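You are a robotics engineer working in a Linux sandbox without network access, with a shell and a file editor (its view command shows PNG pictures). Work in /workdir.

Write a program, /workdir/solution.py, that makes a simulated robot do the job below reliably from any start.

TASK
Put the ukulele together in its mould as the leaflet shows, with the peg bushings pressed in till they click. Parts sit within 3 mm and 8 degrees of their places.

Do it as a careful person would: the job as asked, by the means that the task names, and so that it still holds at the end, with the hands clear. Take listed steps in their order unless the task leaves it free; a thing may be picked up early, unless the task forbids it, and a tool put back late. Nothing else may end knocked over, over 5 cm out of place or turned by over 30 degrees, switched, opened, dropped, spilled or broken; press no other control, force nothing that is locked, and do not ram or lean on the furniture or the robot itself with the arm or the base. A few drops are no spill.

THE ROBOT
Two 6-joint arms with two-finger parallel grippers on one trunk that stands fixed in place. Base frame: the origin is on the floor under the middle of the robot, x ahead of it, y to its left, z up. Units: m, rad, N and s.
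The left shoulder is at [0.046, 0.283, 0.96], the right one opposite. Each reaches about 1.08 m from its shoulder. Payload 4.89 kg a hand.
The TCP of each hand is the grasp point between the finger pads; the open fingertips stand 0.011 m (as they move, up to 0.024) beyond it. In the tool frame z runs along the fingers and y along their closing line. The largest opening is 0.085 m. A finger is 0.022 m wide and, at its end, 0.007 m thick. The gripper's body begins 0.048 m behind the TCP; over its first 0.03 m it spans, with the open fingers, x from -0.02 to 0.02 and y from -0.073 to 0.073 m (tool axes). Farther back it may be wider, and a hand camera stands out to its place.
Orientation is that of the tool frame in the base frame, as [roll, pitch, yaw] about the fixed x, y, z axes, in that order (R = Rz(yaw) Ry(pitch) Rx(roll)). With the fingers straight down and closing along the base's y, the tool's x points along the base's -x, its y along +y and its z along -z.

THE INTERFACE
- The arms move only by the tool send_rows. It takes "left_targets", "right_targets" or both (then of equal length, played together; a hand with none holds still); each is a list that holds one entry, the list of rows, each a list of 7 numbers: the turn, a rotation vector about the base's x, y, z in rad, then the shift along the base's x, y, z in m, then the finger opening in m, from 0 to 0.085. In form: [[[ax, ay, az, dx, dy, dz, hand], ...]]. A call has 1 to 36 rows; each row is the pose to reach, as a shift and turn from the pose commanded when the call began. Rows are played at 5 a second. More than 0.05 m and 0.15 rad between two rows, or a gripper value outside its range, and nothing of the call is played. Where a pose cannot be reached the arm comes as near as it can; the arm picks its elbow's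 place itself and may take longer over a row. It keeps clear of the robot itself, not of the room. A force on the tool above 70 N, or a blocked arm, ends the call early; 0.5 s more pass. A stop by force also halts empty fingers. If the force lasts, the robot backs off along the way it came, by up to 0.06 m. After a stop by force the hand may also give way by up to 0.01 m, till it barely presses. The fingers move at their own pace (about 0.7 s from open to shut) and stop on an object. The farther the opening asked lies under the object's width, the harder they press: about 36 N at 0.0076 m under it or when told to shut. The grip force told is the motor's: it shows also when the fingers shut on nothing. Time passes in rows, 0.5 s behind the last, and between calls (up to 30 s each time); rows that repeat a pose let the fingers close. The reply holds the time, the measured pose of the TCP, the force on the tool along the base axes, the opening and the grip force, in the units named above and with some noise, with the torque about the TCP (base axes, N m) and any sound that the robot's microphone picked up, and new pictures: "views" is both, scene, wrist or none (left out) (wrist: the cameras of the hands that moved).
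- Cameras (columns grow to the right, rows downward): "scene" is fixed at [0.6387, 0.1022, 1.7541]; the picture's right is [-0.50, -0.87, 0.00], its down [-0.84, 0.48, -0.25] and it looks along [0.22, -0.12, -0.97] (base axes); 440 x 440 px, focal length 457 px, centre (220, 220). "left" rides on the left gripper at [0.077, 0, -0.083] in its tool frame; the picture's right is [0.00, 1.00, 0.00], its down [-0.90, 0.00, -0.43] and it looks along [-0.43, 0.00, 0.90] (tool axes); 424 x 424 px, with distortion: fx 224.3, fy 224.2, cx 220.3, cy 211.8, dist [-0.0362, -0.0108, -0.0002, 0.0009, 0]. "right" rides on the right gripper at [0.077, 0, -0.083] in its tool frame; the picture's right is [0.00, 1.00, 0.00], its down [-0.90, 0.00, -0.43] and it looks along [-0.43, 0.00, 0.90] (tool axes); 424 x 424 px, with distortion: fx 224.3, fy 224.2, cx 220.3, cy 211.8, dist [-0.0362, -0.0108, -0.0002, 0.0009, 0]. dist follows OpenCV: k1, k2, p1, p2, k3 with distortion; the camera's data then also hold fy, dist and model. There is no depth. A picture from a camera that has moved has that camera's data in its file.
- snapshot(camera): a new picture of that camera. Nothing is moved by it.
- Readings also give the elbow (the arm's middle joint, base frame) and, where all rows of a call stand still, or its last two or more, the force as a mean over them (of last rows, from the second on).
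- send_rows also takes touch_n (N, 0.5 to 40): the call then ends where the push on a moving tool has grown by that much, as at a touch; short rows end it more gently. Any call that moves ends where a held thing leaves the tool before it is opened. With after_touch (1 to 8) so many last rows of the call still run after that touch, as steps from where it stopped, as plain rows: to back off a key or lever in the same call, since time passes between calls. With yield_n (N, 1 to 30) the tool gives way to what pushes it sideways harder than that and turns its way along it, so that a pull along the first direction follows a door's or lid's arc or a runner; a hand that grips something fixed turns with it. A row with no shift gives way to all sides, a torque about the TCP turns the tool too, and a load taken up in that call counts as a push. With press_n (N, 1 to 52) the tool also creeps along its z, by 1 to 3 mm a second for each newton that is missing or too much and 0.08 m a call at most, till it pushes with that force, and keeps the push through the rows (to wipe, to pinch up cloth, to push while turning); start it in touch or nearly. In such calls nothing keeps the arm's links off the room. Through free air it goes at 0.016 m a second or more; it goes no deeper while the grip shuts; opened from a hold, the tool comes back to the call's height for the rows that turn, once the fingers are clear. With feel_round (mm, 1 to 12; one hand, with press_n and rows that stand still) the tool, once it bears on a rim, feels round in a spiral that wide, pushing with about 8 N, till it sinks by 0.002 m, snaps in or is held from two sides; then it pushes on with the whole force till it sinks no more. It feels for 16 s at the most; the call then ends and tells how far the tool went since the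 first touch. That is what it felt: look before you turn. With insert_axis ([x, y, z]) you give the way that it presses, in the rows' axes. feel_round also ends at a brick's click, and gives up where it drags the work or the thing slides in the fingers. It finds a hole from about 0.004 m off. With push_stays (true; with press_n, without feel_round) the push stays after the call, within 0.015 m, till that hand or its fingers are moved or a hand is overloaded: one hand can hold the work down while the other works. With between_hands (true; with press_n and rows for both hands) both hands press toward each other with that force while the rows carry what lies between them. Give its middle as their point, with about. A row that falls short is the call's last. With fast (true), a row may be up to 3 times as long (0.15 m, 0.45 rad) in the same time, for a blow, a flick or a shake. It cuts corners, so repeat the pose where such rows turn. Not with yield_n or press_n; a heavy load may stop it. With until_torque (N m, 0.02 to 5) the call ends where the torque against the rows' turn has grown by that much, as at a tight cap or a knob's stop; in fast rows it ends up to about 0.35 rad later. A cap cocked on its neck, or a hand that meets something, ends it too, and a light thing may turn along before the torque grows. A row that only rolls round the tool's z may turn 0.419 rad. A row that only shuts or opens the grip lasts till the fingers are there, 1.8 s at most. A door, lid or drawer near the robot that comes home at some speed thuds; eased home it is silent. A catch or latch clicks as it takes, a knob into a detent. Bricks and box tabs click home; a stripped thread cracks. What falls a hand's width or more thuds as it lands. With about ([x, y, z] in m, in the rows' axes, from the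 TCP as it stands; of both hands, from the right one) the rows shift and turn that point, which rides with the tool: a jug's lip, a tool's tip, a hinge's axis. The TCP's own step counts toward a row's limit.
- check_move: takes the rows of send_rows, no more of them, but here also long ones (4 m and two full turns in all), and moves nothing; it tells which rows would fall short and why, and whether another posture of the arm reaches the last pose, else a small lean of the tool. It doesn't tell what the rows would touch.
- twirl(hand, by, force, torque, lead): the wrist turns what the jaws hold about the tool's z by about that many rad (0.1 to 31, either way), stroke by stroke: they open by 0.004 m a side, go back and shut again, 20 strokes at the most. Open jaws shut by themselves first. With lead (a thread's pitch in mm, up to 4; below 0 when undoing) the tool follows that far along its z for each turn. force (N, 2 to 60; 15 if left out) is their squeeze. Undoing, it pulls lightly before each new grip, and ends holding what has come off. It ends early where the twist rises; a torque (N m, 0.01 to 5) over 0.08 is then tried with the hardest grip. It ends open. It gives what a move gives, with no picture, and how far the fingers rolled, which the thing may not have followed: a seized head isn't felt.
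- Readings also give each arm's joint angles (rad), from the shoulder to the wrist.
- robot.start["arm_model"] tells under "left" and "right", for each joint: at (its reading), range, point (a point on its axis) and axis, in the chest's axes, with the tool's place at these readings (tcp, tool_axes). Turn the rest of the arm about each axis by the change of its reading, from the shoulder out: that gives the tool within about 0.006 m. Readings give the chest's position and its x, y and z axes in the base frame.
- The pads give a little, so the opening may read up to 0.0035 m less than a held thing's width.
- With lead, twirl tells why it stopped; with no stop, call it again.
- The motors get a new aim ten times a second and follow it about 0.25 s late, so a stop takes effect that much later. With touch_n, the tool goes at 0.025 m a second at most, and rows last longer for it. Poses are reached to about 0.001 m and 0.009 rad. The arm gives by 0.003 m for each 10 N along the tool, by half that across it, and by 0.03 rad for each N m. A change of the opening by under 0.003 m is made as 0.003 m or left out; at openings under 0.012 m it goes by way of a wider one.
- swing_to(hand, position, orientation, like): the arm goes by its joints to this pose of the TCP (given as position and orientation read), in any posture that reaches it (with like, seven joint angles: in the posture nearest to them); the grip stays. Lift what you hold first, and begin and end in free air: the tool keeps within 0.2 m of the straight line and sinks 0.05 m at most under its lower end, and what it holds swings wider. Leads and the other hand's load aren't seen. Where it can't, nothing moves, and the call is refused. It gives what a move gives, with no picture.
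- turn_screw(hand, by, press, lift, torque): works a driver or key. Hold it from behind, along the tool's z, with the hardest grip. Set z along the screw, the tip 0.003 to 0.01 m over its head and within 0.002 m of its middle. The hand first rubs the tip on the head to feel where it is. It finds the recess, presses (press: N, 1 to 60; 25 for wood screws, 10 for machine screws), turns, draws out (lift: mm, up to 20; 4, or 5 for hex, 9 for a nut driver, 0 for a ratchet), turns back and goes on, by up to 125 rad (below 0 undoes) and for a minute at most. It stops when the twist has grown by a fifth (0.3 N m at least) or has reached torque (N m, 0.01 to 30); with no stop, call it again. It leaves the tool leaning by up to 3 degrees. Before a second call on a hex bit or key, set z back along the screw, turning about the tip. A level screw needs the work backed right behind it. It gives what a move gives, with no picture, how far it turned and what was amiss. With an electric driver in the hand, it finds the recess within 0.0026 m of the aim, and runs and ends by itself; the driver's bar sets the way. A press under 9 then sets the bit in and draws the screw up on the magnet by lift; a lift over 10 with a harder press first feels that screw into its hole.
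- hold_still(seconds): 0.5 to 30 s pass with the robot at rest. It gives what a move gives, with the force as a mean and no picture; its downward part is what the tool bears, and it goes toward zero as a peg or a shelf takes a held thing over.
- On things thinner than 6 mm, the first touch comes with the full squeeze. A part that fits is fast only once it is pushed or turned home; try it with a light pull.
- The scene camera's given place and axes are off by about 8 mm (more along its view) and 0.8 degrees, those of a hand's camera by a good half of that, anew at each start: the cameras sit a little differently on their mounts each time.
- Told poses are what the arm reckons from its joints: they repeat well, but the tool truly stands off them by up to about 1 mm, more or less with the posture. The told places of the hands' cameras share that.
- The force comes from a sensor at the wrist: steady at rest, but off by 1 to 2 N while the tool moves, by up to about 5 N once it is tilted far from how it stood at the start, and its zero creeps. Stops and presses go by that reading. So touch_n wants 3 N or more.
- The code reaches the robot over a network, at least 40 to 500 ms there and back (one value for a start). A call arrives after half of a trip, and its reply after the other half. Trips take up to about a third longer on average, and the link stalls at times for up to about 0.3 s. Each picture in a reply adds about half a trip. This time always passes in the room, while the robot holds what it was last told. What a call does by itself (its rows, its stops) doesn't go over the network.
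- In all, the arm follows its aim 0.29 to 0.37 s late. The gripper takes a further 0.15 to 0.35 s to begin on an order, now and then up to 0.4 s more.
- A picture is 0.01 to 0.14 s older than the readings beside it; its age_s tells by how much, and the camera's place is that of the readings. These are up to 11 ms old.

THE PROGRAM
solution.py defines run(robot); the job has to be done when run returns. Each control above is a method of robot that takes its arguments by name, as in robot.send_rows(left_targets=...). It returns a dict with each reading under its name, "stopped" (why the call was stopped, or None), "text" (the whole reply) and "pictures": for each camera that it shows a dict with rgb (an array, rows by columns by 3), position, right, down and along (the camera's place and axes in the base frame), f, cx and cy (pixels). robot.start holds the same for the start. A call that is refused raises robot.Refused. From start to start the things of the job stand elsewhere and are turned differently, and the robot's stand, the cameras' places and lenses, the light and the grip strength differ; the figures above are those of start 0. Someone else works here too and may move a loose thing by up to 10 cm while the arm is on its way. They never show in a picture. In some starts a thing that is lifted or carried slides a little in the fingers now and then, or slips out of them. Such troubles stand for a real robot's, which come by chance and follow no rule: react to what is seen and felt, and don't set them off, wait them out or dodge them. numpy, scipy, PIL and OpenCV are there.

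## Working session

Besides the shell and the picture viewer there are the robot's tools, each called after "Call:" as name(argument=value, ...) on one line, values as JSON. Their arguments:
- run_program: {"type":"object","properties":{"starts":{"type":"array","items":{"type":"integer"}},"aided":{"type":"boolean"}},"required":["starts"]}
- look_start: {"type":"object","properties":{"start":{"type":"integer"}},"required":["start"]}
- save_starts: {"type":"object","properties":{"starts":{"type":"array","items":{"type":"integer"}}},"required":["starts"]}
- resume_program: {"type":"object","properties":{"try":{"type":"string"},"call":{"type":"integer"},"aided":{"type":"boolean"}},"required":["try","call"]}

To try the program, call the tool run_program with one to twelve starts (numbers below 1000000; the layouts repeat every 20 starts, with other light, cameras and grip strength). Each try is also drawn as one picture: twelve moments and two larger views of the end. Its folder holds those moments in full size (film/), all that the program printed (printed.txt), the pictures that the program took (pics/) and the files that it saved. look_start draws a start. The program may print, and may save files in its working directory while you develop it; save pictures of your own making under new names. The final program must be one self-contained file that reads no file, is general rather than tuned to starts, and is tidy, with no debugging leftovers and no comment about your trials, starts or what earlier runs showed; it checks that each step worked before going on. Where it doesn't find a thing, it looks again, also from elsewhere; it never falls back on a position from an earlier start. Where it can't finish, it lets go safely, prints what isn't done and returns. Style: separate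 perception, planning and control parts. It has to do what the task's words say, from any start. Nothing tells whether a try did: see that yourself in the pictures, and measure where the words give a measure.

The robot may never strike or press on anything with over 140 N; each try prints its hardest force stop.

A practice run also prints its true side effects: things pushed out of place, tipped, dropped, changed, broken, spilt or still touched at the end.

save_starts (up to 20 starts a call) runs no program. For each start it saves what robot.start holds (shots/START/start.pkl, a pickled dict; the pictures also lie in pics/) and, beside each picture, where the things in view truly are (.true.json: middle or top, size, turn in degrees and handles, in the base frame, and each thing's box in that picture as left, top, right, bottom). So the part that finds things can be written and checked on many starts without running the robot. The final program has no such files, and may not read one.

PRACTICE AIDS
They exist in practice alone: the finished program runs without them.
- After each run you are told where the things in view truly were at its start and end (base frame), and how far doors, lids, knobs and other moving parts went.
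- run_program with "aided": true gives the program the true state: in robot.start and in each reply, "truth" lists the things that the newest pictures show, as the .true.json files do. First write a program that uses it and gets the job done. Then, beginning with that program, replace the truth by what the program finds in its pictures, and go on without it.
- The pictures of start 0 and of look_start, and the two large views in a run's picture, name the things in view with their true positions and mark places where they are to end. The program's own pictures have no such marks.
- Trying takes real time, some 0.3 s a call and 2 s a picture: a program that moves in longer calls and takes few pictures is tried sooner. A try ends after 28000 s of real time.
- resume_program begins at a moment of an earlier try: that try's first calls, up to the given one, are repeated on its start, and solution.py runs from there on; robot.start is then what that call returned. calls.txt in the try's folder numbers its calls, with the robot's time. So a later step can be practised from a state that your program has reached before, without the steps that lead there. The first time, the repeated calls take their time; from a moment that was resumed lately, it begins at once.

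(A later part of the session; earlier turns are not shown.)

```bash
cd /workdir/dev; cat src/h_bench.py src/i_astray.py
```

```text
MOUNT_PRIOR = np.array([4, 4, 8, 7, 7, 7]) * MM


def fit_fingers(picture):
    """How a hand's camera sits, from the look of its fingers alone, as a twist of the mount."""
    views = [(picture, finger_edges(picture.opening), lambda twist: CAMERA_MOUNT.nudged(twist).inv)]
    sideways = (-7, -3.5, 0, 3.5, 7)
    starts = [np.r_[x, y, z, 0, 0, 0] * MM for x in sideways for y in sideways for z in (-14, -7, 0, 7, 14)]
    fits = [fit_edges(views, MOUNT_PRIOR * (1, 1, 1, 0, 0, 0), (4, 2), start) for start in starts]
    fits = [fit_edges(views, MOUNT_PRIOR, (3, 2, 1.5), fit.values) for fit in sorted(fits, key=lambda f: -f.match)[:8]]
    return max(fits, key=lambda fit: fit.match).values


def calibrate(pictures, mould):
    """Finds how a hand's camera sits, and where the mould stands, from several views of it."""
    fingers = [picture.uncovered() for picture in pictures[:3]]
    twist = fit_fingers(fingers[0])
    for picture in pictures:
        picture.aim(CAMERA_MOUNT.nudged(twist))
    middle = mould(MOULD.middle)
    stances = [standing(MOULD, mould.p[2] + step) for step in np.arange(-30, 31, 7.5) * MM]
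    yaws = mould.yaw + np.arange(-4, 4.1, 0.5) * DEG
    mould = Search(pictures, MOULD, middle - 0.045, middle + 0.045).best(stances, yaws=yaws)[0][1]
    views = [(picture, finger_edges(picture.opening), lambda v: CAMERA_MOUNT.nudged(v[:6]).inv) for picture in fingers]
    views += [(picture, MOULD.shape,
               lambda v, tool=picture.tool: (tool @ CAMERA_MOUNT.nudged(v[:6])).inv @ mould.nudged(v[6:]))
              for picture in pictures]
    fit = fit_edges(views, np.r_[MOUNT_PRIOR, sureness(5, 5, 0.03, 1)], (6, 4, 3, 2, 1.5, 1.5), np.r_[twist, np.zeros(6)])
    found = mould.nudged(fit.values[6:])
    return CAMERA_MOUNT.nudged(fit.values[:6]), Pose.level(found.p, found.yaw), fit


@dataclass(eq=False)
class Thing:
    kind: Kind
    pose: Pose
    seated: bool = False

    @property
    def middle(self):
        return self.pose(self.kind.middle)

    @property
    def pieces(self):
        return [self.pose(piece) for piece in self.kind.pieces]


class Relief:
    """How high things stand on the bench, as a map."""
    CORNER, SIZE = np.array([0.2, -0.8]), (1600, 1200)

    def __init__(self, floor, pieces):
        self.heights = np.full(self.SIZE, floor, np.float32)
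        for piece in sorted(pieces, key=lambda piece: piece[:, 2].max()):
            outline = cv2.convexHull(np.int32((piece[:, :2] - self.CORNER) / MM * 16))
            cv2.fillConvexPoly(self.heights, outline, float(max(piece[:, 2].max(), floor)), shift=4)
        self.widened = {0: self.heights}

    def height(self, points, margin_mm=0):
        """The height of the highest thing within the margin of each point."""
        if margin_mm not in self.widened:
            disc = cv2.getStructuringElement(cv2.MORPH_ELLIPSE, (2 * margin_mm + 1,) * 2)
            self.widened[margin_mm] = cv2.dilate(self.heights, disc)
        cells = np.clip(np.rint((points[..., :2] - self.CORNER) / MM).astype(int), 0, np.array(self.SIZE[::-1]) - 1)
        return self.widened[margin_mm][cells[..., 1], cells[..., 0]]

    def clearance(self, points, margin_mm=0):
        return float(np.min(points[..., 2] - self.height(points, margin_mm)))


def cover(picture, things, level):
    """Hides what the things cover of all that lies under this level."""
    picture.hide(Pose(), [np.maximum(piece, (-9, -9, level)) for thing in things for piece in thing.pieces
                          if piece[:, 2].max() > level + 1.5 * MM], margin=1)


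def best_views(pictures, point, count=3):
    return sorted(pictures, key=lambda picture: -picture.view_of(point))[:count]


def lying_frame(kind, pose):
    """Axes at a brace's middle, with y along it toward the robot's left and z up, and its half sizes."""
    along = pose.R[:, 1] * np.sign(pose.R[:, 1] @ (-0.4, 1, 0))
    up = max(pose.R.T[::2], key=lambda axis: abs(axis[2]))
    up = up * np.sign(up[2])
    frame = Pose(pose(kind.middle), np.c_[np.cross(along, up), along, up])
    return frame, frame.inv(pose(kind.corners)).max(0)


def rested(kind, pose, ground):
    """The pose in which a brace at this place comes to rest on the ground."""
    frame, half = lying_frame(kind, pose)
    marks = np.linspace(-half[1], half[1], 81)
    heights = ground.height(frame(np.outer(marks, Y)), 1)
    slopes = np.tan(np.arange(-20, 20.1, 0.1) * DEG)
    levels = (heights - np.outer(slopes, marks)).max(1)
    best = np.argmin(levels + 1e-3 * np.abs(slopes))
    R = turn(Z * (bearing(frame.R[:, 1]) - np.pi / 2)) @ turn(X * np.arctan(slopes[best]))
    return Pose(np.r_[frame.p[:2], levels[best] + half[2]], R) @ frame.inv @ pose


def evenness(picture, kind, pose):
    """Near 1 if a brace's top has one colour from end to end, and that colour ends with it."""
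    frame, half = lying_frame(kind, pose)
    marks = np.r_[np.linspace(-1, 1, 30) * (half[1] - 2.5 * MM), np.array([-1, 1]) * (half[1] + 4 * MM)]
    pixels = picture.project(frame(np.outer(marks, Y) + half * Z))
    colours, shown = picture.sample(picture.log, pixels), picture.shows(pixels)
    if shown[:30].sum() < 10:
        return 0.3
    change = colours - np.median(colours[:30][shown[:30]], axis=0)
    alike = (np.ptp(change, axis=1) < 0.12) & (np.abs(change.mean(1)) < 0.25)
    return alike[:30][shown[:30]].mean() ** 3 * 0.6 ** np.sum(alike[30:] | ~shown[30:])


def spot(pictures, kind, stances, low, high, count, ground):
    """The poses of up to count parts of a kind between two corners, best first."""
    prior = sureness(3, 0.3, kind.slant, 5)
    starts = Search(pictures, kind, low, high).best(stances, count + 4)
    if kind in BRACES:
        middle = starts[0][1](kind.middle)
        near = Search(pictures, kind, middle - 0.015, middle + 0.015)
        starts += [near.best([stance])[0] for stance in stances]
    found = []
    for score, pose in starts:
        if score > 0.35:
            views = best_views(pictures, pose(kind.middle))
            for spans in [(5, 3), (3, 2, 1.5)][kind not in BRACES:]:
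                pose = rested(kind, pose, ground) if kind in BRACES else pose
                pose, fit = refit(kind.shape.above(kind.pocket), pose, pivot_of(kind, pose), views, prior, spans)
            if fit.match > kind.likeness and fit.seen > 15:
                even = max(evenness(view, kind, pose) for view in views) if kind in BRACES else 1
                found.append((score * fit.match * even, pose))
    chosen = []
    for _, pose in sorted(found, key=lambda entry: -entry[0]):
        if all(np.linalg.norm(pose(kind.middle) - other(kind.middle)) > 0.007 for other in chosen):
            chosen.append(pose)
    return chosen[:count]


class Bench:
    """What is known to stand on the bench."""
    SEARCH_ORDER = [SOUNDBOARD, NECK, TRAY, FRETBOARD, RACK, LONG_BRACE, SHORT_BRACE, BRIDGE, SADDLE, NUT,
                    BUSHING, PEG, PIN]
    AREA = np.array([(-400, -320, 0), (300, 160, 0)]) * MM

    def __init__(self, mould):
        self.mould, self.floor = mould, mould.p[2]
        self.things = [Thing(MOULD, mould, seated=True)]

    def of_kind(self, kind, seated):
        return [thing for thing in self.things if thing.kind is kind and thing.seated == seated]

    def missing(self, kind):
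        return (4 if kind in (PEG, BUSHING, PIN) else 1) - sum(thing.kind is kind for thing in self.things)

    def pieces(self, without=None):
        return [piece for thing in self.things if thing is not without for piece in thing.pieces]

    def stances(self, kind):
        found = [standing(kind, self.floor + rest * MM) for rest in kind.rests]
        if kind in BRACES:
            found += [standing(kind, self.floor + rest * MM, turn(Y * np.pi / 2)) for rest in (0, 8)]
        return found

    def take_stock(self, pictures, kinds=SEARCH_ORDER, around=None):
        """Looks in the pictures for all that is missing, on the whole bench or around a point."""
        corners = self.mould(self.AREA)
        low, high = (corners.min(0), corners.max(0)) if around is None else (around - 0.13, around + 0.13)
        masked = []
        for kind in filter(self.missing, kinds):
            for thing in self.things:
                if thing not in masked and thing.kind not in (TRAY, RACK):
                    masked.append(thing)
                    for picture in pictures:
                        picture.hide(thing.pose, thing.kind.pieces, margin=0)
            ground = Relief(self.floor, self.pieces())
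            for pose in spot(pictures, kind, self.stances(kind), low, high, self.missing(kind), ground):
                self.things.append(Thing(kind, self.squared(kind, pose)))

    def squared(self, kind, pose):
        """A peg in the tray hides its button, but the pocket holds that along the tray."""
        for tray in self.of_kind(TRAY, False):
            if kind is PEG and pose.p[2] > self.floor + 2 * MM:
                return Pose.level(pose.p, tray.pose.yaw)
        return pose


def relocate(thing, pictures, bench):
    """The pose of a loose thing that should still lie where it was; None if it doesn't."""
    kind = thing.kind
    for picture in pictures:
        cover(picture, [other for other in bench.things if other is not thing], thing.pose(kind.corners)[:, 2].max())
    yaw = 0 if kind.pinches[0].closing is None else 2
    pose, fit = refit(kind.shape.above(kind.pocket), thing.pose, pivot_of(kind, thing.pose), pictures,
                      sureness(2, 0.45, kind.slant, yaw), (6, 4, 2.5, 1.5, 1.5))
    return pose if fit.match > 0.5 and fit.seen > 10 else None


def agreement(picture, shape, pose, span=1.0):
    """The share of a part's edges that show within a span (pixels); its ends count as much as its sides."""
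    placed = picture.camera.inv @ pose
    edges = shape(placed.inv.p)
    edges = edges.only(picture.shows(picture.pixels(placed(edges.point))))
    if len(edges.point) < 3:
        return 0.0
    edges, shares = balanced(edges)
    offset, weight = picture.find_edges(*picture.normals(edges, placed), edges.tint, max(span, 1.5))
    return float(shares @ ((np.abs(offset) < span) & (weight > 0.2)) / shares.sum())


def measure_held(picture, kind, expected, point):
    """The pose of a part that should be in the fingers, though it may have slid; None if it doesn't show."""
    across, up = picture.tool.R[:, 1], way_out(picture.tool)
    pivot = Pose(expected(point), np.c_[np.cross(across, up), across, up])
    shape, local = kind.in_hand or kind.shape.on_any_ground, pivot.inv @ expected
    sway = 2 * DEG if kind is PIN else 0.5 * DEG
    prior = np.array([1.5 * MM, 0.5 * MM, 0.4 * MM, sway, max(sway, 0.8 * DEG), 0.5 * DEG])
    pose = refit(shape, expected, pivot, [picture], prior, (4, 3, 2, 1.5, 1.5))[0]
    best = agreement(picture, shape, pose)
    if best < 0.8:
        slides = [np.array([x * MM, 0, z * MM, 0, pitch * DEG, 0])
                  for x, z, pitch in product(range(-10, 11, 2), (0, -3, -6), range(-30, 31, 3))]
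        slides.sort(key=lambda slide: np.linalg.norm(slide * (10, 0, 10, 0, 0.3, 0))
                    - agreement(picture, shape, pivot.nudged(slide) @ local, 2.5))
        for slide in slides[:6]:
            moved = pivot.nudged(slide)
            other = refit(shape, moved @ local, moved, [picture], prior * (1, 1, 3, 1, 2, 1), (3, 2, 1.5, 1.5))[0]
            if (score := agreement(picture, shape, other) - 0.1) > best:
                pose, best = other, score
    return pose if best > 0.45 else None


def measure_host(pictures, shape, pose, point):
    """Where a seated part is, as these pictures have it, most surely near the point."""
    prior = sureness(1.2, 0.6, 0.15, 0.3)
    found, fit = refit(shape, pose, Pose(point, pose.R), pictures, prior, (4, 3, 2, 1.5, 1.5))
    return found if fit.match > 0.4 and fit.seen > 10 else pose


def measure_seated(picture, step, seat):
    """The pose of a part that should be in its seat; None if it doesn't show there."""
    kind = step.kind
    yaw = 2 if kind.pinches[0].closing is not None else 0
    shape = kind.shape.above(step.sunk).on_any_ground
    pose = refit(shape, seat, pivot_of(kind, seat), [picture], sureness(1.5, 0.5, 0.3, yaw), (4, 3, 2, 1.5, 1.5))[0]
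    return pose if agreement(picture, shape, pose) > (0.7 if kind in BRACES else 0.45) else None


def middle_over_origin(kind, pose):
    return pose.shifted(-pose(kind.middle) * (1, 1, 0))


def climb(pictures, kind, pose, earlier):
    """Raises and tilts a pose, in ever smaller steps, toward where the part shows best."""
    middle = pose(kind.middle)
    near, tilt = Search(pictures, kind, middle - 0.014, middle + 0.014, earlier), min(0.3, 0.014 / kind.radius)
    for scale in (1, 1, 0.5, 0.25):
        pivot = pivot_of(kind, pose)
        twists = np.array(list(product((0,), (0,), *[(0, -1, 1)] * 3, (0,)))) * (0, 0, 0.007, tilt, tilt, 0) * scale
        stances = [middle_over_origin(kind, pivot.nudged(twist) @ pivot.inv @ pose) for twist in twists]
        pose = near.best(stances, yaws=np.array([0, -0.3, 0.3]) * tilt * scale, anyhow=True)[0][1]
    return pose


def likeness(pictures, kind, pose):
    """How well a part shows in this pose, as a mean over the pictures that have it in view."""
    shares = [agreement(picture, kind.look(pose), pose) for picture in pictures if picture.view_of(pose(kind.middle))]
    return sum(shares) / max(len(shares), 1.5)


def sightings(pictures, kind, ground, low, high, earlier, count):
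    """Places between two corners where a part may lie, on any side and on any level, best first."""
    heights = ground.height(np.stack(np.meshgrid(*map(np.arange, low[:2], high[:2], (0.004, 0.004))), -1))
    levels, areas = np.unique(np.round(heights, 3), return_counts=True)
    levels = levels[areas > 30]
    search = Search(pictures, kind, low, high, earlier)
    stances = [[standing(kind, level, R) for level in levels[np.diff(levels, prepend=0) > 2.5 * MM]] for R in kind.lies]
    return sorted((entry for group in stances for entry in search.best(group, count, anyhow=True)), key=lambda e: -e[0])


def rediscover(pictures, kind, ground, around, earlier):
    """The pose of a part that has come to lie anyhow near a point; None if it isn't there.

    What showed in 'earlier' pictures already is taken for the bench's own.
    """
    best, found = 0.55, None
    for _, start in sightings(pictures, kind, ground, around - 0.085, around + 0.085, earlier, 3)[:5]:
        views, before = (best_views(group, start(kind.middle)) for group in (pictures, earlier))
        for is_flat in (True, False):
            pose = start if is_flat else climb(views, kind, start, before)
            prior = sureness(3, 0.4, 0.2, 5) if is_flat else sureness(2, 2, 4, 3)
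            pose = refit(kind.look(pose), pose, pivot_of(kind, pose), views, prior, (3, 2, 1.5, 1.5))[0]
            score = likeness(views, kind, pose) + 0.06 * is_flat - max(0.0, likeness(before, kind, pose) - 0.3)
            gap = ground.clearance(pose(part_cloud(kind)))
            DEBUG.append((score, gap, is_flat, pose))
            if score > best and -6 * MM < gap < 4 * MM:
                best, found = score, pose
    return found
DEBUG=[]
```

```bash
cd /workdir/dev; cat src/n_relief.py src/o_grips.py src/p_braces.py
```

```text
def cloud(pieces, pitch):
    """Points all over convex pieces, about a pitch apart."""
    found = []
    for piece in pieces:
        faces = piece[ConvexHull(piece, qhull_options="QJ").simplices]
        count = int(np.ptp(piece, axis=0).max() / pitch) + 2
        shares = np.array([(i, j, count - i - j) for i in range(count + 1) for j in range(count + 1 - i)]) / count
        points = np.r_[piece, (shares @ faces).reshape(-1, 3)]
        found.append(points[np.unique(np.floor(points / pitch), axis=0, return_index=True)[1]])
        found.append(piece)
    return np.concatenate(found)


@lru_cache(maxsize=None)
def hand_cloud(opening_mm):
    """Points on the two fingers, and on the rest of the hand."""
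    pieces = hand_pieces(opening_mm * MM)
    return cloud(pieces[:4], 2 * MM), cloud(pieces[4:] + [CAMERA_HOUSING], 8 * MM)


@lru_cache(maxsize=None)
def part_cloud(kind):
    return cloud(kind.pieces, max(kind.radius / 15, 2 * MM))


def straight(start, end, pace):
    """Poses along a straight line, at most a pace apart."""
    distance, angle = start.apart(end)
    count = int(max(distance / pace, angle / 0.12)) + 1
    return [start.toward(end, k / count) for k in range(1, count + 1)]


def safe_route(model, relief, start, end, points):
    """A route that rises just enough for the points, given in the tool frame, to clear everything."""
    def raised(pose, level):
        return model.in_reach(pose.shifted(Z * max(0.0, level - pose(points)[:, 2].min())))

    for level in relief.heights.min() + np.arange(0.0, 0.26, 0.025):
        first, last = raised(start, level), raised(end, level)
        across = model.route(first, last)
        checked = [first] + across
        checked += [a.toward(b, 0.5) for a, b in zip(checked, across)]
        if all(relief.clearance(pose(points), 10) > 0.018 for pose in checked):
            break
    rise = model.route(start, first) if np.linalg.norm(first.p - start.p) > MM else []
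    sink = model.route(last, end) if np.linalg.norm(last.p - end.p) > MM else []
    return rise + rise[-1:] + across + across[-1:] * bool(sink) + sink


def clear_of(relief, pose, points, margin):
    """The pose, raised if need be so that the points are the margin above everything."""
    return pose.shifted(Z * max(0.0, margin - relief.clearance(pose(points), 4)))


RELEASE_GAP = 6 * MM
STEP_BACK = 0.022


@dataclass
class Grip:
    """A way to hold a part: the pinch and the tool's pose in the part's frame."""
    pinch: Pinch
    tool: Pose

    def __post_init__(self):
        self.point, self.width = np.array(self.pinch.point) * MM, self.pinch.width * MM
        self.opening = min(self.width + self.pinch.gap * MM, WIDEST)

    @property
    def awkwardness(self):
        """Low if, with the part upright, the tool stands steeply and the camera looks straight down."""
        sight = unit(self.tool(CAMERA_MOUNT.p) - self.point)
        return ((np.arccos(sight[2]) / (20 * DEG)) ** 2 + (np.arccos(-self.tool.R[2, 2]) / (30 * DEG)) ** 2
                + self.pinch.cost)


@dataclass
class Plan:
    """Which hand seats a part and how; if the other hand fetches it, with what grip and where they meet."""
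    side: str
    grip: Grip
    seat: Pose
    fetch: Grip | None = None
    meeting: Pose | None = None


def other_side(side):
    return "left" if side == "right" else "right"


def closing_lines(pinch):
    if pinch.closing is None:
        return [heading(angle) for angle in np.arange(0, 360, 15) * DEG]
    return [pinch.closing, -pinch.closing]


def pinching(point, R, width, depth):
    """The tool pose that has the point well inside the pads, whose lowest corner is depth under it."""
    inset = min(depth / (abs(R[2, 0]) + abs(R[2, 2])), FINGER_WIDTH / 2)
    return Pose(point - R @ [-np.sign(R[2, 0]) * (FINGER_WIDTH / 2 - inset), 0, fingertip(width) - inset], R)


def grips_from_above(kind, pose, shallow=1.0):
    """All grips by which the part may be taken as it lies."""
    for pinch in kind.pinches:
        point = pose(np.array(pinch.point) * MM)
        for closing in closing_lines(pinch):
            across = pose.R @ closing
            if abs(across[2]) < 0.2:
                down = unit(across * across[2] - Z)
                for lean in np.arange(-46, 47, 4) * DEG:
                    along = turn(across * lean) @ down
                    R = np.c_[np.cross(across, along), across, along]
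                    tool = pinching(point, R, pinch.width * MM, pinch.depth * shallow * MM)
                    yield Grip(pinch, pose.inv @ tool)


def pinched(grip, tool):
    """The tool's pose in the part's frame once the closing pads have centred and squared the part."""
    R = tool.R
    if grip.pinch.closing is not None:
        R = turn_between(R[:, 1], grip.tool.R[:, 1]) @ R
    lever = tool.inv(grip.point) * (1, 0, 1)
    return Pose(grip.point - R @ lever, R)


def stepped_back(tool, rise, back=STEP_BACK):
    """The pose from which the camera sees what was between the fingers."""
    return tool.shifted(way_out(tool) * rise - back * ahead(tool))


def backed(tool, distance):
    return tool.shifted(-tool.R[:, 2] * distance)


def fits(tool, openings, relief, own, early=0.0, room=4):
    """Whether the fingers clear the relief, and the rest of the hand the part's own relief too."""
    for opening in openings:
        fingers, rest = map(tool, hand_cloud(round(opening / MM)))
        if (relief.clearance(fingers, 1) < 0.4 * MM - early
                or min(relief.clearance(rest, room), own.clearance(rest, room)) < room * MM):
            return False
    return True


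def strain(model, tool, rise):
    """How far the wrist is from its usual spin; infinite if this pose or the view of it is out of reach."""
    if not model.reaches(tool, tool.shifted(way_out(tool) * rise), stepped_back(tool, rise + 0.01)):
        return np.inf
    return 0.4 * abs(model.posture(tool)[5] + 2.6)


def seats_of(step, host):
    """The poses that the part may take in its host."""
    turns = step.kind.turns or 24
    return [host @ step.seat @ Pose(R=turn(Z * 2 * np.pi * k / turns)) for k in range(turns)]


class Planner:
    """Chooses how a part is held, so that the hand fits both where it lies and where it goes."""

    def __init__(self, bench, models, thing, step, host):
        self.bench, self.models, self.thing, self.step = bench, models, thing, step
        self.seats = seats_of(step, host)
        self.relief = Relief(bench.floor, bench.pieces(without=thing))
        self.own = Relief(bench.floor, thing.pieces)
        self.own_seated = Relief(bench.floor, Thing(thing.kind, self.seats[0]).pieces)

    def plan(self):
        """The best plan, or None."""
        kind, pose = self.thing.kind, self.thing.pose
        for shallow in (1.0, 0.7):
            if plan := self.one_handed(list(grips_from_above(kind, pose, shallow))):
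                return plan
        if kind in BRACES:
            return self.two_handed(list(grips_from_above(kind, pose)))
        return None

    def taking(self, side, grip):
        tool = self.thing.pose @ grip.tool
        cost = strain(self.models[side], tool, 0.045)
        return cost if cost < np.inf and fits(tool, (grip.width, grip.opening), self.relief, self.own) else np.inf

    def seating(self, side, grip):
        """The cost and the seat for the easiest way to put the part in with this grip."""
        if grip.tool.R[2, 2] > -0.5 or not grip.pinch.steady:
            return np.inf, None
        costs = [strain(self.models[side], seat @ grip.tool, self.step.entry * MM + 0.02) for seat in self.seats]
        for k in np.argsort(costs):
            if costs[k] < np.inf and fits(self.seats[k] @ grip.tool, (grip.width, grip.width + RELEASE_GAP),
                                          self.relief, self.own_seated, self.step.early * MM):
                return costs[k] + grip.awkwardness, self.seats[k]
        return np.inf, None

    def one_handed(self, grips):
        best, lowest = None, np.inf
        for grip in sorted(grips, key=lambda grip: grip.awkwardness):
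            for side in self.models:
                if grip.awkwardness < lowest and (cost := self.taking(side, grip)) < lowest:
                    effort, seat = self.seating(side, grip)
                    if cost + effort < lowest:
                        best, lowest = Plan(side, grip, seat), cost + effort
        return best

    def two_handed(self, grips):
        """A plan in which one hand fetches the part and hands it to the other."""
        for side in ("right", "left"):
            firsts = [(cost, grip) for grip in grips if (cost := self.taking(other_side(side), grip)) < np.inf]
            seconds = [(*self.seating(side, grip), grip) for grip in grips_from_above(self.thing.kind, Pose()) if firsts]
            pairs = [(a + b, fetch, grip, seat) for a, fetch in firsts for b, seat, grip in seconds
                     if b < np.inf and abs(fetch.point[1] - grip.point[1]) > 0.035]
            for _, fetch, grip, seat in sorted(pairs, key=lambda pair: pair[0]):
                if hands_apart(fetch, grip) and (meeting := self.meeting(side, fetch, grip)):
                    return Plan(side, grip, seat, fetch, meeting)
        return None

    def meeting(self, side, fetch, grip):
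        """A pose for the part over the bench's front at which both hands reach it from above."""
        left, right = (grip, fetch) if side == "left" else (fetch, grip)
        across = Y * np.sign(left.point[1] - right.point[1])
        up = -unit((fetch.tool.R[:, 2] + grip.tool.R[:, 2]) * (1, 0, 1))
        for yaw in np.array([0, 15, -15, 30, -30]) * DEG:
            pose = Pose(self.bench.mould(np.array([0, -0.245, 0.13])),
                        turn(Z * yaw) @ np.array([np.cross(across, up), across, up]))
            if max(strain(self.models[side], pose @ grip.tool, 0.06),
                   strain(self.models[other_side(side)], pose @ fetch.tool, 0.06)) < np.inf:
                return pose
        return None


def hands_apart(fetch, grip):
    """Whether two hands that hold one part stay clear of each other as they come and go."""
    giver, taker = (np.concatenate(hand_cloud(round(way.opening / MM) + 6)) for way in (fetch, grip))
    tree, taker = cKDTree(fetch.tool(giver[::7])), grip.tool(taker)
    if tree.query(taker[::7], distance_upper_bound=0.02)[0].min() < 0.016:
        return False
    return cKDTree(fetch.tool(giver)).query(taker, distance_upper_bound=0.02)[0].min() > 0.016


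# The braces lie too far off for a square grip, so they are first brought to the free bench beyond
# the mould's head. This is the place there for a brace's near end, in the mould's frame.
LANDING = Pose.level(np.array([-388, 5, 0]) * MM, np.pi / 2 + 24 * DEG)
SHOVE_GOAL = -330 * MM


@dataclass
class Ferry:
    """A slanted grip on a brace: where the tool takes it and where it sets it down."""
    tool: Pose
    opening: float
    landing: Pose


def plan_ferry(bench, model, brace):
    """The least slanted grip that has a good bite on the brace, or None."""
    relief = Relief(bench.floor, bench.pieces(without=brace))
    frame, half = lying_frame(brace.kind, brace.pose)
    landed = bench.mould @ LANDING @ Pose(half * (0, -1, 1))
    best, lowest = None, np.inf
    for along, lean in product(np.arange(half[1] - 0.009, 0, -0.008), np.arange(0, 41, 8) * DEG):
        for roll in np.arange(0, 36) * DEG:
            local, opening, bite = slanted(half, along, lean, roll, -3 * MM)
            if model.reaches(tool := frame @ local, tool.shifted(way_out(tool) * 0.02)):
                break
        else:
            continue
        rise = max(0.0, 1.0 * MM - relief.clearance(tool(hand_cloud(round(opening / MM))[0]), 1))
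        local, opening, bite = slanted(half, along, lean, roll, rise - 3 * MM)
        spare = bite / MM - 2 - roll / (8 * DEG)
        cost = roll / (10 * DEG) - min(spare, 3)
        tool, landing = frame @ local, landed @ Pose(R=turn(Y * roll)) @ local
        landing = clear_of(relief, landing, hand_cloud(round(opening / MM))[0], 0.5 * MM)
        if (spare > 0 and cost < lowest and model.reaches(tool, landing.shifted(Z * 0.02))
                and all(fits(pose, (opening,), relief, relief) for pose in (tool, landing))):
            best, lowest = Ferry(tool, opening, landing), cost
    return best


def slanted(half, along, lean, roll, rise):
    """A rolled tool in a brace's lying frame, its opening, and how far the upper pad overlaps the brace.

    The lower pad's tip stands by 'rise' above the brace's underside.
    """
    gap, rolled = 1.8 * MM, turn(-Y * roll)
    R = rolled @ leaning(-np.pi / 2, lean)
    corner = np.array([-half[0] - gap - min(rise, 0) * np.tan(roll), along, rise - half[2]])
    across, _, bite = (half - corner) @ rolled
    opening = max(across + gap, 0.0125)
    return Pose(corner - R @ [-FINGER_WIDTH / 2, -np.sign(R[0, 1]) * opening / 2, fingertip(opening)], R), opening, bite


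def strokes(bench, brace):
    """Ways to move a brace with a fingertip, best first, as (starts, way, length, depths).

    A brace beyond the rack's middle is pulled round by its end. Any other is pushed lengthwise from
    behind or, where there is no room for that, dragged by its top.
    """
    frame, half = lying_frame(brace.kind, brace.pose)
    across, along = unit(frame.R.T[:2] * (1, 1, 0))
    tail = frame(half * (0, -1, 1))
    length = np.clip(bench.mould.inv(tail)[0] - 2 * half[1] - SHOVE_GOAL, 0.03, 0.12)
    tops = tail + np.outer(np.arange(0.008, 2 * half[1], 0.012), frame.R[:, 1])
    pull = ([frame(half - Y * 0.008)], -across, 0.032, (4 * MM, 2.5 * MM))
    push = ([tail], along, length, (6.5 * MM, 4 * MM, 2.5 * MM))
    return [pull if bench.mould.inv(frame.p)[1] > 0.09 else push, (tops, along, length, (1.5 * MM,))]


def plan_shove(bench, model, brace):
    """The poses of the longest stroke by which the shut fingers move a brace nearer, or None."""
    relief, own = Relief(bench.floor, bench.pieces(without=brace)), Relief(bench.floor, brace.pieces)
    for starts, way, length, depths in strokes(bench, brace):
        best = []
        for start, depth, spin, azimuth in product(starts, depths, (0, -20, -40), (8, 0, -15, -30, -45)):
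            points = start + np.outer(np.arange(0, length, 0.004), way)
            poses = list(takewhile(lambda pose: fits(pose, (0,), relief, relief, room=2),
                                   shoving(model, points, azimuth * DEG, spin * DEG, depth)))
            if len(poses) > len(best) + 2:
                backs = [poses[0].shifted(-way * back) for back in np.arange(0, 12, 0.5) * MM]
                behind = [pose for pose in backs if len(starts) > 1 or own.clearance(pose(hand_cloud(0)[0]), 2) > 0]
                if behind and fits(behind[0], (0,), relief, relief, room=2):
                    best = behind[:1] + poses[1:]
        if len(best) > 5:
            return best
    return None


def shoving(model, points, azimuth, spin, depth):
    """Tool poses, as steep as the reach allows, whose foremost corner hangs a depth under each point."""
    corners = np.array([(-FINGER_WIDTH / 2, y, fingertip(0)) for y in (-0.007, 0.007)])
    leans = np.arange(10, 50) * DEG
    for point in points:
        for lean in leans:
            R = leaning(azimuth, lean) @ turn(Z * spin)
            pose = Pose(point - R @ corners[np.argmax(corners @ R[1])] - R[:, 2] * depth / R[2, 2], R)
            if model.reaches(pose, pose.shifted(X * 5 * MM)):
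                break
        else:
            return
        leans = lean + np.arange(-2, 3) * DEG
        yield pose


def rocking(kind, far, side, roll=20 * DEG):
    """The way of a brace into its notches, which leave it almost no play, in the frame of its seat.

    It enters rolled and with the far end lower, so that one corner finds its notch with room to spare.
    That corner goes to the notch's back, the other end comes down, and the brace is laid against
    one cheek and set upright. 'far' and 'side' are the signs of that corner's y and x.
    """
    half = kind.corners.max(0) * (side, far, 0)

    def stance(roll, lift, inset, short, depth):
        R = turn(-X * far * lift * MM / abs(2 * half[1])) @ turn(Y * side * roll)
        return Pose(half + np.array([-side * inset, -far * short, BRACE_SECTION[1] - depth]) * MM - R @ half, R)

    entry = [stance(roll, 4.5, 1.6, 1.1, depth) for depth in (-3, 0, 2.1)]
    way = [entry[-1], stance(roll, 4.5, 1.6, -0.8, 2.1), stance(roll, 0, 1.6, -0.8, 2.1)]
    way += [stance(angle, 0, 2.1 * np.tan(angle) - 0.8, -0.8, 2.1) for angle in np.linspace(roll, 0, 8)]
    way += [stance(0, 0, -0.2, -0.2, 2.6)]
    return entry, [pose for a, b in zip(way, way[1:]) for pose in straight(a, b, MM)]
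```

```bash
cd /workdir/dev; cat src/s_arm.py
```

```text
# ======================================================================================
# Control
# ======================================================================================

class Trouble(Exception):
    """A step did not go as planned."""


class Lost(Trouble):
    """A part is not where it should be."""


class Arm:
    """One arm with its gripper and camera."""

    def __init__(self, robot, side):
        self.robot, self.side = robot, side
        self.offset = np.zeros(3)
        self.model = Kinematics(robot.start, side)
        self.read(robot.start)
        self.mount = self.told_mount = self.pose.inv @ told_pose(robot.start["pictures"][side])
        self.aim, self.asked = self.pose, min(self.opening, WIDEST)
        self.free_moves = 0
        self.dice = np.random.default_rng(0)

    def correct(self, offset):
        """Adds the offset to all readings, so that both arms agree on where things are."""
        self.offset = self.offset + offset
        self.pose, self.aim = self.pose.shifted(offset), self.aim.shifted(offset)

    def read(self, reply):
        R = Rotation.from_euler("xyz", reply[f"{self.side}_orientation"]).as_matrix()
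        self.pose = Pose(reply[f"{self.side}_position"] + self.offset, R)
        self.opening = reply[f"{self.side}_gripper_width"]
        self.force = np.array(reply[f"{self.side}_force"])
        self.reply = reply

    def play(self, poses, **options):
        """Sends the poses as rows. Returns why the arm stopped early, or None."""
        for first in range(0, len(poses), 36):
            part = poses[first:first + 36]
            rows = [[*map(float, turn_vector(pose.R @ self.aim.R.T)), *map(float, pose.p - self.aim.p),
                     float(self.asked)] for pose in part]
            self.read(self.robot.send_rows(**{f"{self.side}_targets": [rows]}, **options))
            stopped = self.reply["stopped"]
            if not stopped and "out of reach" in self.reply["text"] and self.pose.apart(part[-1])[0] > 3 * MM:
                stopped = "the arm fell short"
            if stopped and "row's line" in stopped:
                way = unit(part[-1].p - self.aim.p)
                self.aim = self.aim.shifted(way * (way @ (self.pose.p - self.aim.p)))
            else:
                self.aim = self.pose if stopped or "press_n" in options else part[-1]
            if stopped or "press_n" in options:
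                self.free_moves = 0
            if stopped and "left the tool" in stopped and not self.asked:
                raise Lost("the part slipped out of the fingers")
            if stopped:
                return stopped
        return None

    def move(self, poses, rest=1):
        """Moves through free air. Where the arm comes to rest shows what it truly aims at."""
        stopped = self.play(poses + poses[-1:] * rest)
        if stopped:
            raise Trouble(stopped)
        distance, angle = self.aim.apart(self.pose)
        self.free_moves = 1 if distance > 1.3 * MM or angle > 0.7 * DEG else min(self.free_moves + 1, 8)
        self.aim = self.aim.toward(self.pose, 1 / self.free_moves)

    def go(self, target, pace=0.03):
        self.move(straight(self.aim, target, pace))

    def sidle(self, target):
        """Goes to a pose near by: up, across and down."""
        level = max(self.aim.p[2], target.p[2])
        first, last = self.aim.at_height(level), target.at_height(level)
        rise = straight(self.aim, first, 0.008) + [first] if level > self.aim.p[2] + MM else []
        sink = [last] + straight(last, target, 0.012) if level > target.p[2] + 3 * MM else [target]
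        self.move(rise + straight(first, last, 0.02) + sink)

    def bulk(self, load=()):
        """Points on the hand, as wide as it is and as it will be, and on what it holds."""
        openings = {round(self.opening / MM), round(max(self.asked, self.opening * bool(len(load))) / MM)}
        return np.concatenate([*(part for opening in openings for part in hand_cloud(opening)),
                               np.reshape(load, (-1, 3))])

    def fly(self, target, relief, load=(), lift=0.0):
        """Goes to the target over everything, after a slow lift; 'load' is what the hand holds."""
        start = self.aim.shifted(Z * lift)
        self.move(straight(self.aim, start, 0.007) * (lift > 0) + safe_route(self.model, relief, start, target, self.bulk(load)))

    def settle(self, target, keys, play, along=None):
        """Brings the keys, points in the tool frame, within play of their places, seen from above.

        The motors stop anywhere within half a millimetre of their aim, so the arm steps aside
        and back till it stops well. With 'along', only the miss in that direction counts.
        """
        counted = np.diag([1.0, 1, 0]) if along is None else np.outer(along, along)
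        for attempt in range(8):
            misses = (self.pose(keys) - target(keys)) @ counted
            allowed = play * (1 + attempt / 8)
            if np.linalg.norm(misses, axis=1).max() < allowed:
                return
            if np.linalg.norm(misses - misses.mean(0), axis=1).max() > 0.55 * allowed:
                spin = -np.sign(self.model.posture(target)[5]) * self.dice.uniform(0.015, 0.03)
                self.move([Pose(target.p, turn(Z * spin) @ target.R), target], rest=0)
            else:
                aim = Pose(target(keys).mean(0) - self.pose.R @ keys.mean(0), self.aim.R)
                aside = heading(self.dice.uniform(0, 2 * np.pi)) if along is None else along * self.dice.choice((-1, 1))
                self.move([aim.shifted(aside * self.dice.uniform(1.5, 2.5) * MM), aim], rest=0)

    def feel(self, step, force=3.0, pace=0.004):
        """Moves by step till the tool meets something. Returns whether it did."""
        stopped = self.play(straight(self.aim, self.aim.shifted(step), pace), touch_n=force)
        if stopped and "as much as was asked" not in stopped:
            raise Trouble(stopped)
        return bool(stopped)

    def push(self, force, rows):
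        """Presses straight down for so many rows. Returns what was heard."""
        aim = self.aim
        self.play([aim] * rows, press_n=force, insert_axis=[0, 0, -1])
        self.aim = aim.at_height(self.pose.p[2])
        return self.reply.get("heard") or ""

    def ease_off(self):
        """Takes back a push, which leaves the arm aiming deeper than it stands."""
        self.push(1, 9)

    def feel_round(self, width_mm, force=8.0):
        """Searches for a hole from where the tool bears on its rim."""
        self.play([self.aim] * 2, press_n=force, feel_round=width_mm, insert_axis=[0, 0, -1])

    def fingers(self, opening):
        self.asked = float(np.clip(opening, 0, WIDEST))
        self.play([self.aim] * 2)

    def look(self):
        shot = self.robot.snapshot(camera=self.side)["pictures"][self.side]
        self.pose = told_pose(shot).shifted(self.offset) @ self.told_mount.inv
        picture = Picture(shot, None, self.pose, self.opening)
        picture.aim(self.mount)
        return picture
```

```bash
cd /workdir/dev; cat src/t_job.py
```

```text
@dataclass
class Hold:
    """A part in a hand."""
    arm: Arm
    thing: Thing
    grip: Grip

    @property
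    def pose(self):
        return self.arm.pose @ self.grip.tool.inv

    @property
    def load(self):
        return self.grip.tool.inv(part_cloud(self.thing.kind))


HOVER = 2.5
PATIENCE = 5
STRADDLE = 7.5 * MM
SURVEY = {"left": [(-280, -190), (-290, 10), (-190, 85), (-80, 85), (30, 0), (-70, -200)],
          "right": [(190, -190), (175, 10), (55, -10), (50, -215)]}


class Job:
    """The assembly, step by step."""

    def __init__(self, robot):
        self.robot = robot
        self.arms = {side: Arm(robot, side) for side in ("left", "right")}
        self.models = {side: arm.model for side, arm in self.arms.items()}
        self.bench = self.working = self.hold = None

    # ---- getting about

    def relief(self, floor=0.0):
        return Relief(self.bench.floor + floor, self.bench.pieces(without=self.hold and self.hold.thing))

    def airspace(self):
        """What a hand has to clear in passing; things that are not of the kit count as 6 cm high."""
        return self.relief(0.06)

    def hover(self, arm, pose):
        """Flies the empty hand to the pose, or as near to it as is clear and in reach."""
        arm.fly(arm.model.in_reach(clear_of(self.relief(), pose, arm.bulk(), 0.011)), self.airspace())

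    def approach(self, arm, pose):
        """Brings the empty hand to a pose near by, over everything if it has to turn."""
        if abs(arm.model.posture(pose)[5] - arm.model.posture(arm.aim)[5]) > 0.15:
            self.hover(arm, pose)
        arm.sidle(pose)

    def park(self, arm):
        spot_below = np.r_[arm.model.base[:2] + (0.55, 0), self.bench.floor + 0.04]
        arm.fly(vantage(arm.model, spot_below, 0.3), self.airspace())

    def use(self, side):
        """Clears the bench for this arm."""
        if self.working not in (None, side):
            self.park(self.arms[self.working])
        self.working = side
        return self.arms[side]

    def view(self, side, point, distance):
        arm = self.use(side)
        self.hover(arm, vantage(arm.model, point, distance))
        return arm.look()

    def survey(self):
        """Finds the mould, calibrates both hand cameras on it, and finds the parts."""
        scene = self.robot.start["pictures"]["scene"]
        self.bench = Bench(find_mould(Picture(scene, told_pose(scene)))[0])
        pictures = []
        for side, arm in self.arms.items():
            views = [self.view(side, self.bench.mould(np.array([u, v, 25]) * MM), 0.23) for u, v in SURVEY[side]]
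            arm.mount, mould, _ = calibrate(views, self.bench.mould)
            if not pictures:
                self.bench = Bench(mould)
            arm.correct(self.bench.mould.p - mould.p)
            arm.model.floor = self.bench.floor
            for picture in views:
                picture.tool = picture.tool.shifted(arm.offset)
                picture.aim(arm.mount)
            pictures += views
        self.bench.take_stock(pictures)

    def look_for(self, kind, around):
        """Looks for a missing part, first around a point and then all over the bench."""
        side = "left" if around[1] > -0.08 else "right"
        self.arms[side].asked = WIDEST
        pictures = [self.view(side, around + (X + Y) * step, 0.2) for step in (0.025, -0.045)]
        self.bench.take_stock(pictures, [kind], around)
        if self.bench.missing(kind):
            pictures += [self.view(side, self.bench.mould(np.array([u, v, 25]) * MM), 0.23) for u, v in SURVEY[side]]
            self.bench.take_stock(pictures, [kind])

    # ---- taking a part

    def look_closely(self, arm, thing, tool):
        """Measures a loose thing once more, from behind the pose that is to take it."""
        pictures = []
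        if thing.kind.radius > 0.05:
            self.hover(arm, looking(thing.middle, 0.09 + thing.kind.radius, tool.R))
            pictures.append(arm.look())
        self.hover(arm, stepped_back(tool, 0.015))
        pose = relocate(thing, pictures + [arm.look()], self.bench)
        if pose is None:
            raise Lost(f"the {thing.kind.name} has moved")
        thing.pose = pose

    def ferry(self, arm, brace, plan):
        """Takes a brace aslant and sets it down on the free bench."""
        arm.asked, way = plan.opening, way_out(plan.tool) * 0.016
        self.approach(arm, plan.tool.shifted(way))
        if arm.feel(-way):
            arm.go(arm.aim.shifted(Z * 0.7 * MM))
        arm.fingers(0)
        if not 4 * MM < arm.opening < 14 * MM:
            raise Lost(f"the fingers missed the {brace.kind.name}")
        load = (arm.pose.inv @ brace.pose)(part_cloud(brace.kind))
        arm.fly(plan.landing.shifted(Z * 0.012), self.relief(), load, lift=0.014)
        arm.feel(-Z * 0.018, force=2.5)
        brace.pose = arm.pose @ plan.tool.inv @ brace.pose
        arm.fingers(0.022)
        arm.go(arm.aim.shifted(way), 0.008)

    def shove(self, arm, brace, poses):
        """Pushes a brace along from behind."""
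        self.approach(arm, poses[0].shifted(Z * 0.012))
        arm.feel(-Z * 0.012)
        arm.play(poses[1:], touch_n=12)
        brace.pose = brace.pose.shifted((arm.pose.p - poses[0].p) * (1, 1, 0))
        arm.go(arm.aim.shifted(Z * 0.015), 0.008)

    def bring_near(self, brace):
        """Brings a brace that lies too far off for a square grip nearer to the free bench."""
        arm = self.use("left")
        for has_looked in (False, True):
            ferry = plan_ferry(self.bench, arm.model, brace)
            shove = None if ferry else plan_shove(self.bench, arm.model, brace)
            if not ferry and not shove:
                raise Lost(f"the {brace.kind.name} is out of reach")
            arm.asked = ferry.opening if ferry else 0.0
            if not has_looked:
                self.look_closely(arm, brace, ferry.tool if ferry else shove[0])
        if ferry:
            self.ferry(arm, brace, ferry)
        else:
            self.shove(arm, brace, shove)

    def pinch(self, arm, thing, grip, pose):
        """Closes the fingers on the thing, which is at this pose."""
        arm.fingers(0)
        if not grip.width - min(3.5 * MM, grip.width / 2) < arm.opening < grip.width + 2.5 * MM:
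            raise Lost(f"the fingers missed the {thing.kind.name}")
        self.hold = Hold(arm, thing, Grip(grip.pinch, pinched(grip, pose.inv @ arm.pose)))

    def take(self, arm, thing, grip):
        """Takes a loose thing from above."""
        arm.asked = grip.opening
        self.look_closely(arm, thing, thing.pose @ grip.tool)
        tool = thing.pose @ grip.tool
        arm.sidle(clear_of(self.relief(), tool, arm.bulk(), 5 * MM))
        if arm.feel(tool.p - arm.aim.p, force=4):
            if arm.pose.p[2] > tool.p[2] + 1.5 * MM:
                raise Lost(f"the fingers met something at the {thing.kind.name}")
            arm.go(arm.aim.shifted(Z * 0.7 * MM))
        elif thing.kind.pocket:
            arm.settle(tool, grip.tool.inv(grip.point)[None], 0.25 * MM, along=tool.R[:, 1])
        self.pinch(arm, thing, grip, thing.pose)

    def hand_over(self, plan):
        """Passes the held part to the other hand."""
        giver, taker, thing = self.hold.arm, self.arms[plan.side], self.hold.thing
        aside = Y * (0.13 if plan.side == "left" else -0.13)
        giver.fly(plan.meeting @ self.hold.grip.tool, self.airspace(), self.hold.load, lift=0.014)
        self.sight()
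        pose = self.hold.pose
        tool = pose @ plan.grip.tool
        near = backed(tool, 0.05)
        if pose.apart(plan.meeting)[1] > 8 * DEG or not taker.model.reaches(tool, near):
            raise Trouble(f"the {thing.kind.name} has turned in the fingers")
        taker.asked = plan.grip.opening + RELEASE_GAP
        taker.fly(near.shifted(aside), self.airspace())
        try:
            taker.move(straight(taker.aim, near, 0.03) + straight(near, tool, 0.008))
            self.pinch(taker, thing, plan.grip, pose)
        except Trouble:
            self.withdraw(taker, aside)
            raise
        self.working = plan.side
        self.withdraw(giver, -aside)

    def withdraw(self, arm, aside):
        """Takes a hand away from a part that the other one holds."""
        arm.fingers(0.02)
        away = backed(arm.aim, 0.05)
        arm.move(straight(arm.aim, away, 0.015) + straight(away, away.shifted(aside), 0.03))
        self.park(arm)

    # ---- putting it in

    def sight(self):
        """Measures how the part sits in the fingers. Returns the picture, with the part hidden."""
        arm, kind, grip = self.hold.arm, self.hold.thing.kind, self.hold.grip
        picture = arm.look()
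        pose = measure_held(picture, kind, self.hold.pose, grip.point)
        if pose is None:
            raise Lost(f"the {kind.name} is not in the fingers")
        self.hold.grip = Grip(grip.pinch, pose.inv @ arm.pose)
        picture.hide(pose, kind.pieces)
        return picture

    def find_seat(self, pictures, step, host, place, thing):
        """The pose that a part should take, as these pictures have it; 'place' is that pose in its host."""
        point = host.pose(place.p)
        for picture in pictures:
            cover(picture, [other for other in self.bench.things if other not in (host, thing)], point[2] + step.sunk * MM)
        shape = step.landmarks or (host.kind.shape if host.kind is MOULD else host.kind.shape.on_any_ground)
        return measure_host(pictures, shape, host.pose, point) @ place

    def lower(self, step, seat, width):
        """Lowers the held part from over its seat. Returns whether it went in."""
        arm, tool = self.hold.arm, seat @ self.hold.grip.tool
        keys = self.hold.grip.tool.inv(np.c_[np.array(step.keys) * MM, np.zeros(len(step.keys))])

        def passing(x, z):
            return tool.shifted((seat.R[:, 0] * x + Z * z) * MM)

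        def is_in():
            return (self.hold.pose.p - seat.p)[2] < (step.early + 1.5) * MM

        over = passing(step.lead_in[0][0] if step.lead_in else 0, step.entry + HOVER)
        arm.sidle(over)
        arm.settle(over, keys, step.play * MM)
        for x, z in step.lead_in:
            if arm.feel(passing(x, z).p - over.p, force=3, pace=0.002):
                return False
            over = passing(x, z)
        depth = step.early if step.drops else -1.5
        arm.feel(Z * (tool.p[2] + depth * MM - over.p[2]), force=3 if step.drops else 4, pace=0.002)
        if not is_in() and step.nudge:
            arm.push(step.nudge, 8)
            if not is_in():
                arm.feel_round(width)
                arm.push(step.nudge, 5)
            arm.ease_off()
        return is_in()

    def rock_in(self, step, seat):
        """Rocks a brace into its notches. Returns whether it went in."""
        arm, grip = self.hold.arm, self.hold.grip
        far = np.sign(ahead(seat @ grip.tool) @ seat.R[:, 1])
        for roll, side in product(np.array([20, 14, 8]) * DEG, (1, -1)):
            entry, way = ([seat @ pose @ grip.tool for pose in poses] for poses in rocking(step.kind, far, side, roll))
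            if arm.model.reaches(*entry, *way, reserve=0.1):
                break
        else:
            raise Trouble(f"the {step.kind.name} cannot be brought to its seat")
        arm.sidle(entry[0])
        arm.settle(entry[0], grip.tool.inv(np.c_[np.array(step.keys) * MM, np.zeros(2)]), step.play * MM)
        arm.feel(entry[-1].p - entry[0].p, pace=0.001)
        if arm.pose.p[2] > entry[1].p[2] - 0.5 * MM:
            return False
        arm.move(way)
        arm.feel(-Z * 0.005, pace=0.002)
        return True

    def insert(self, step, host, place):
        """Carries the held part over its seat and lowers it in. Returns the seat."""
        arm, thing, relief = self.hold.arm, self.hold.thing, self.relief()
        for attempt in range(3):
            pictures = []
            for back, aside in step.views:
                view = stepped_back(host.pose @ place @ self.hold.grip.tool, (step.entry + HOVER) * MM, back * MM)
                view = view.shifted(view.R[:, 1] * -np.sign(view.R[0, 1]) * aside * MM)
                view = clear_of(relief, view, arm.bulk(self.hold.load), 5 * MM)
                if attempt or pictures:
                    arm.sidle(view)
                else:
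                    arm.fly(view, self.airspace(), self.hold.load, lift=0.014)
                pictures.append(self.sight())
            seat = self.find_seat(pictures, step, host, place, thing)
            if self.rock_in(step, seat) if thing.kind in BRACES else self.lower(step, seat, 1 + attempt):
                return seat
        raise Trouble(f"the {thing.kind.name} does not go in")

    def release(self):
        arm = self.hold.arm
        arm.fingers(max(arm.opening + RELEASE_GAP, 0.012))
        self.hold = None

    def shake_down(self, arm):
        """Sways a bushing that has caught on the rim of its hole till it drops in under the fingertips."""
        middle = arm.aim
        for offset in (0, 1, -1, 0, 1.5, -1.5, 0.5, -0.5):
            arm.fingers(STRADDLE)
            if arm.opening < STRADDLE + 2.5 * MM:
                arm.go(middle)
                return
            start = middle.shifted(ahead(middle) * offset * MM)
            arm.move([start.shifted(Z * MM), start])
            arm.fingers(0.017)
            arm.move([start.shifted(start.R[:, 1] * y * MM) for y in (1, 2, 3, 3.5, 3.5, 1, -1, -2, -3, -3.5, -3.5, 0)])
        raise Trouble("the bushing does not drop into its hole")

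    def press_home(self, arm):
        """Presses on a bushing's flange, a fingertip to each side of the post, till it clicks."""
        over, heights = arm.aim, []
        for force in (34, 40, 46):
            arm.feel(-Z * 0.008, pace=0.002)
            heights.append(arm.pose.p[2])
            clicked = heights[-1] < heights[0] - 1.3 * MM
            if not clicked:
                clicked = "snap" in arm.push(force, 9)
                arm.ease_off()
            arm.fingers(0.014)
            arm.go(over, 0.004)
            if clicked:
                return
            arm.fingers(STRADDLE)
        raise Trouble("the bushing did not click")

    def inspect(self, arm, step, host, place, thing):
        """Looks whether the part sits in its seat."""
        relief, kind = self.relief(), step.kind
        above = clear_of(relief, arm.aim, arm.bulk(), 0.012)
        if kind.radius > 0.05:
            arm.go(above, 0.015)
            picture = self.view(arm.side, thing.middle, 0.09 + kind.radius)
        else:
            arm.sidle(clear_of(relief, stepped_back(above, 0), arm.bulk(), 0.012))
            picture = arm.look()
        around = picture.uncovered()
        around.clear[:] = picture.clear
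        around.hide(thing.pose, kind.pieces)
        seat = self.find_seat([around], step, host, place, thing)
        cover(picture, [other for other in self.bench.things if other is not thing], seat(kind.corners)[:, 2].max())
        pose = measure_seated(picture, step, seat)
        if pose is None or np.linalg.norm(pose(kind.corners) - seat(kind.corners), axis=1).max() > 2.5 * MM:
            raise Lost(f"the {kind.name} is not in its place")
        thing.pose = pose

    def fit(self, step, thing, host, plan):
        place = host.pose.inv @ plan.seat
        if plan.fetch:
            self.take(self.use(other_side(plan.side)), thing, plan.fetch)
            self.hand_over(plan)
        else:
            self.take(self.use(plan.side), thing, plan.grip)
        arm = self.hold.arm
        seat = self.insert(step, host, place)
        self.release()
        thing.pose, thing.seated = seat, True
        if step.kind is BUSHING:
            self.shake_down(arm)
            self.press_home(arm)
        self.inspect(arm, step, host, place, thing)

    # ---- a whole step

    def loose(self, kind):
        """A loose part of this kind, which is looked for if none is known."""
        if not self.bench.of_kind(kind, False):
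            self.look_for(kind, self.bench.mould.p)
        for thing in self.bench.of_kind(kind, False):
            return thing
        raise Trouble(f"no {kind.name} is to be found")

    def look_again(self, thing, around):
        self.bench.things.remove(thing)
        self.look_for(thing.kind, around)

    def put_down(self):
        """Sets the held part down where it came from or, if that is out of reach, across the body."""
        arm, thing, grip = self.hold.arm, self.hold.thing, self.hold.grip
        for pose in (thing.pose, *(self.bench.mould @ Pose.level(np.array([105, 0, RIM]) * MM, yaw) for yaw in (0, np.pi))):
            tool = clear_of(self.relief(), pose.shifted(Z * 0.015) @ grip.tool, arm.bulk(self.hold.load), 0.005)
            if arm.model.reaches(tool):
                arm.fly(tool, self.airspace(), self.hold.load, lift=0.014)
                arm.feel(Z * ((pose @ grip.tool).p[2] - tool.p[2] - 2 * MM))
                break
        return self.hold.pose(thing.kind.middle)

    def let_go(self, thing):
        """Sets down what is held where it came from, and lifts the hand clear. Returns where the part may be."""
        arm, around = self.arms[self.working], thing.middle
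        if self.hold:
            around = self.hold.pose(thing.kind.middle)
            arm = self.hold.arm
            arm.fingers(0)
            if arm.opening > 1.2 * MM and "the held thing left" not in arm.reply["text"]:
                around = self.put_down()
            self.hold = None
        arm.fingers(max(arm.opening + RELEASE_GAP, 0.012))
        arm.go(arm.aim.shifted(way_out(arm.aim) * 0.025), 0.008)
        return around

    def do(self, step):
        """Seats one part. Whenever something goes wrong, it lets go, looks again and starts afresh."""
        host, mishaps = self.bench.of_kind(step.host, True)[0], 0
        for _ in range(20):
            thing = self.loose(step.kind)
            try:
                if plan := Planner(self.bench, self.models, thing, step, host.pose).plan():
                    return self.fit(step, thing, host, plan)
                if step.kind not in BRACES:
                    raise Trouble(f"there is no way to take the {step.kind.name}")
                self.bring_near(thing)
                around = thing.middle
            except Trouble as trouble:
                print(f"{step.kind.name}: {trouble}")
                around, mishaps = self.let_go(thing), mishaps + 1
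                if mishaps == PATIENCE:
                    break
            self.look_again(thing, around)
        raise Trouble(f"the {step.kind.name} could not be put in")
```

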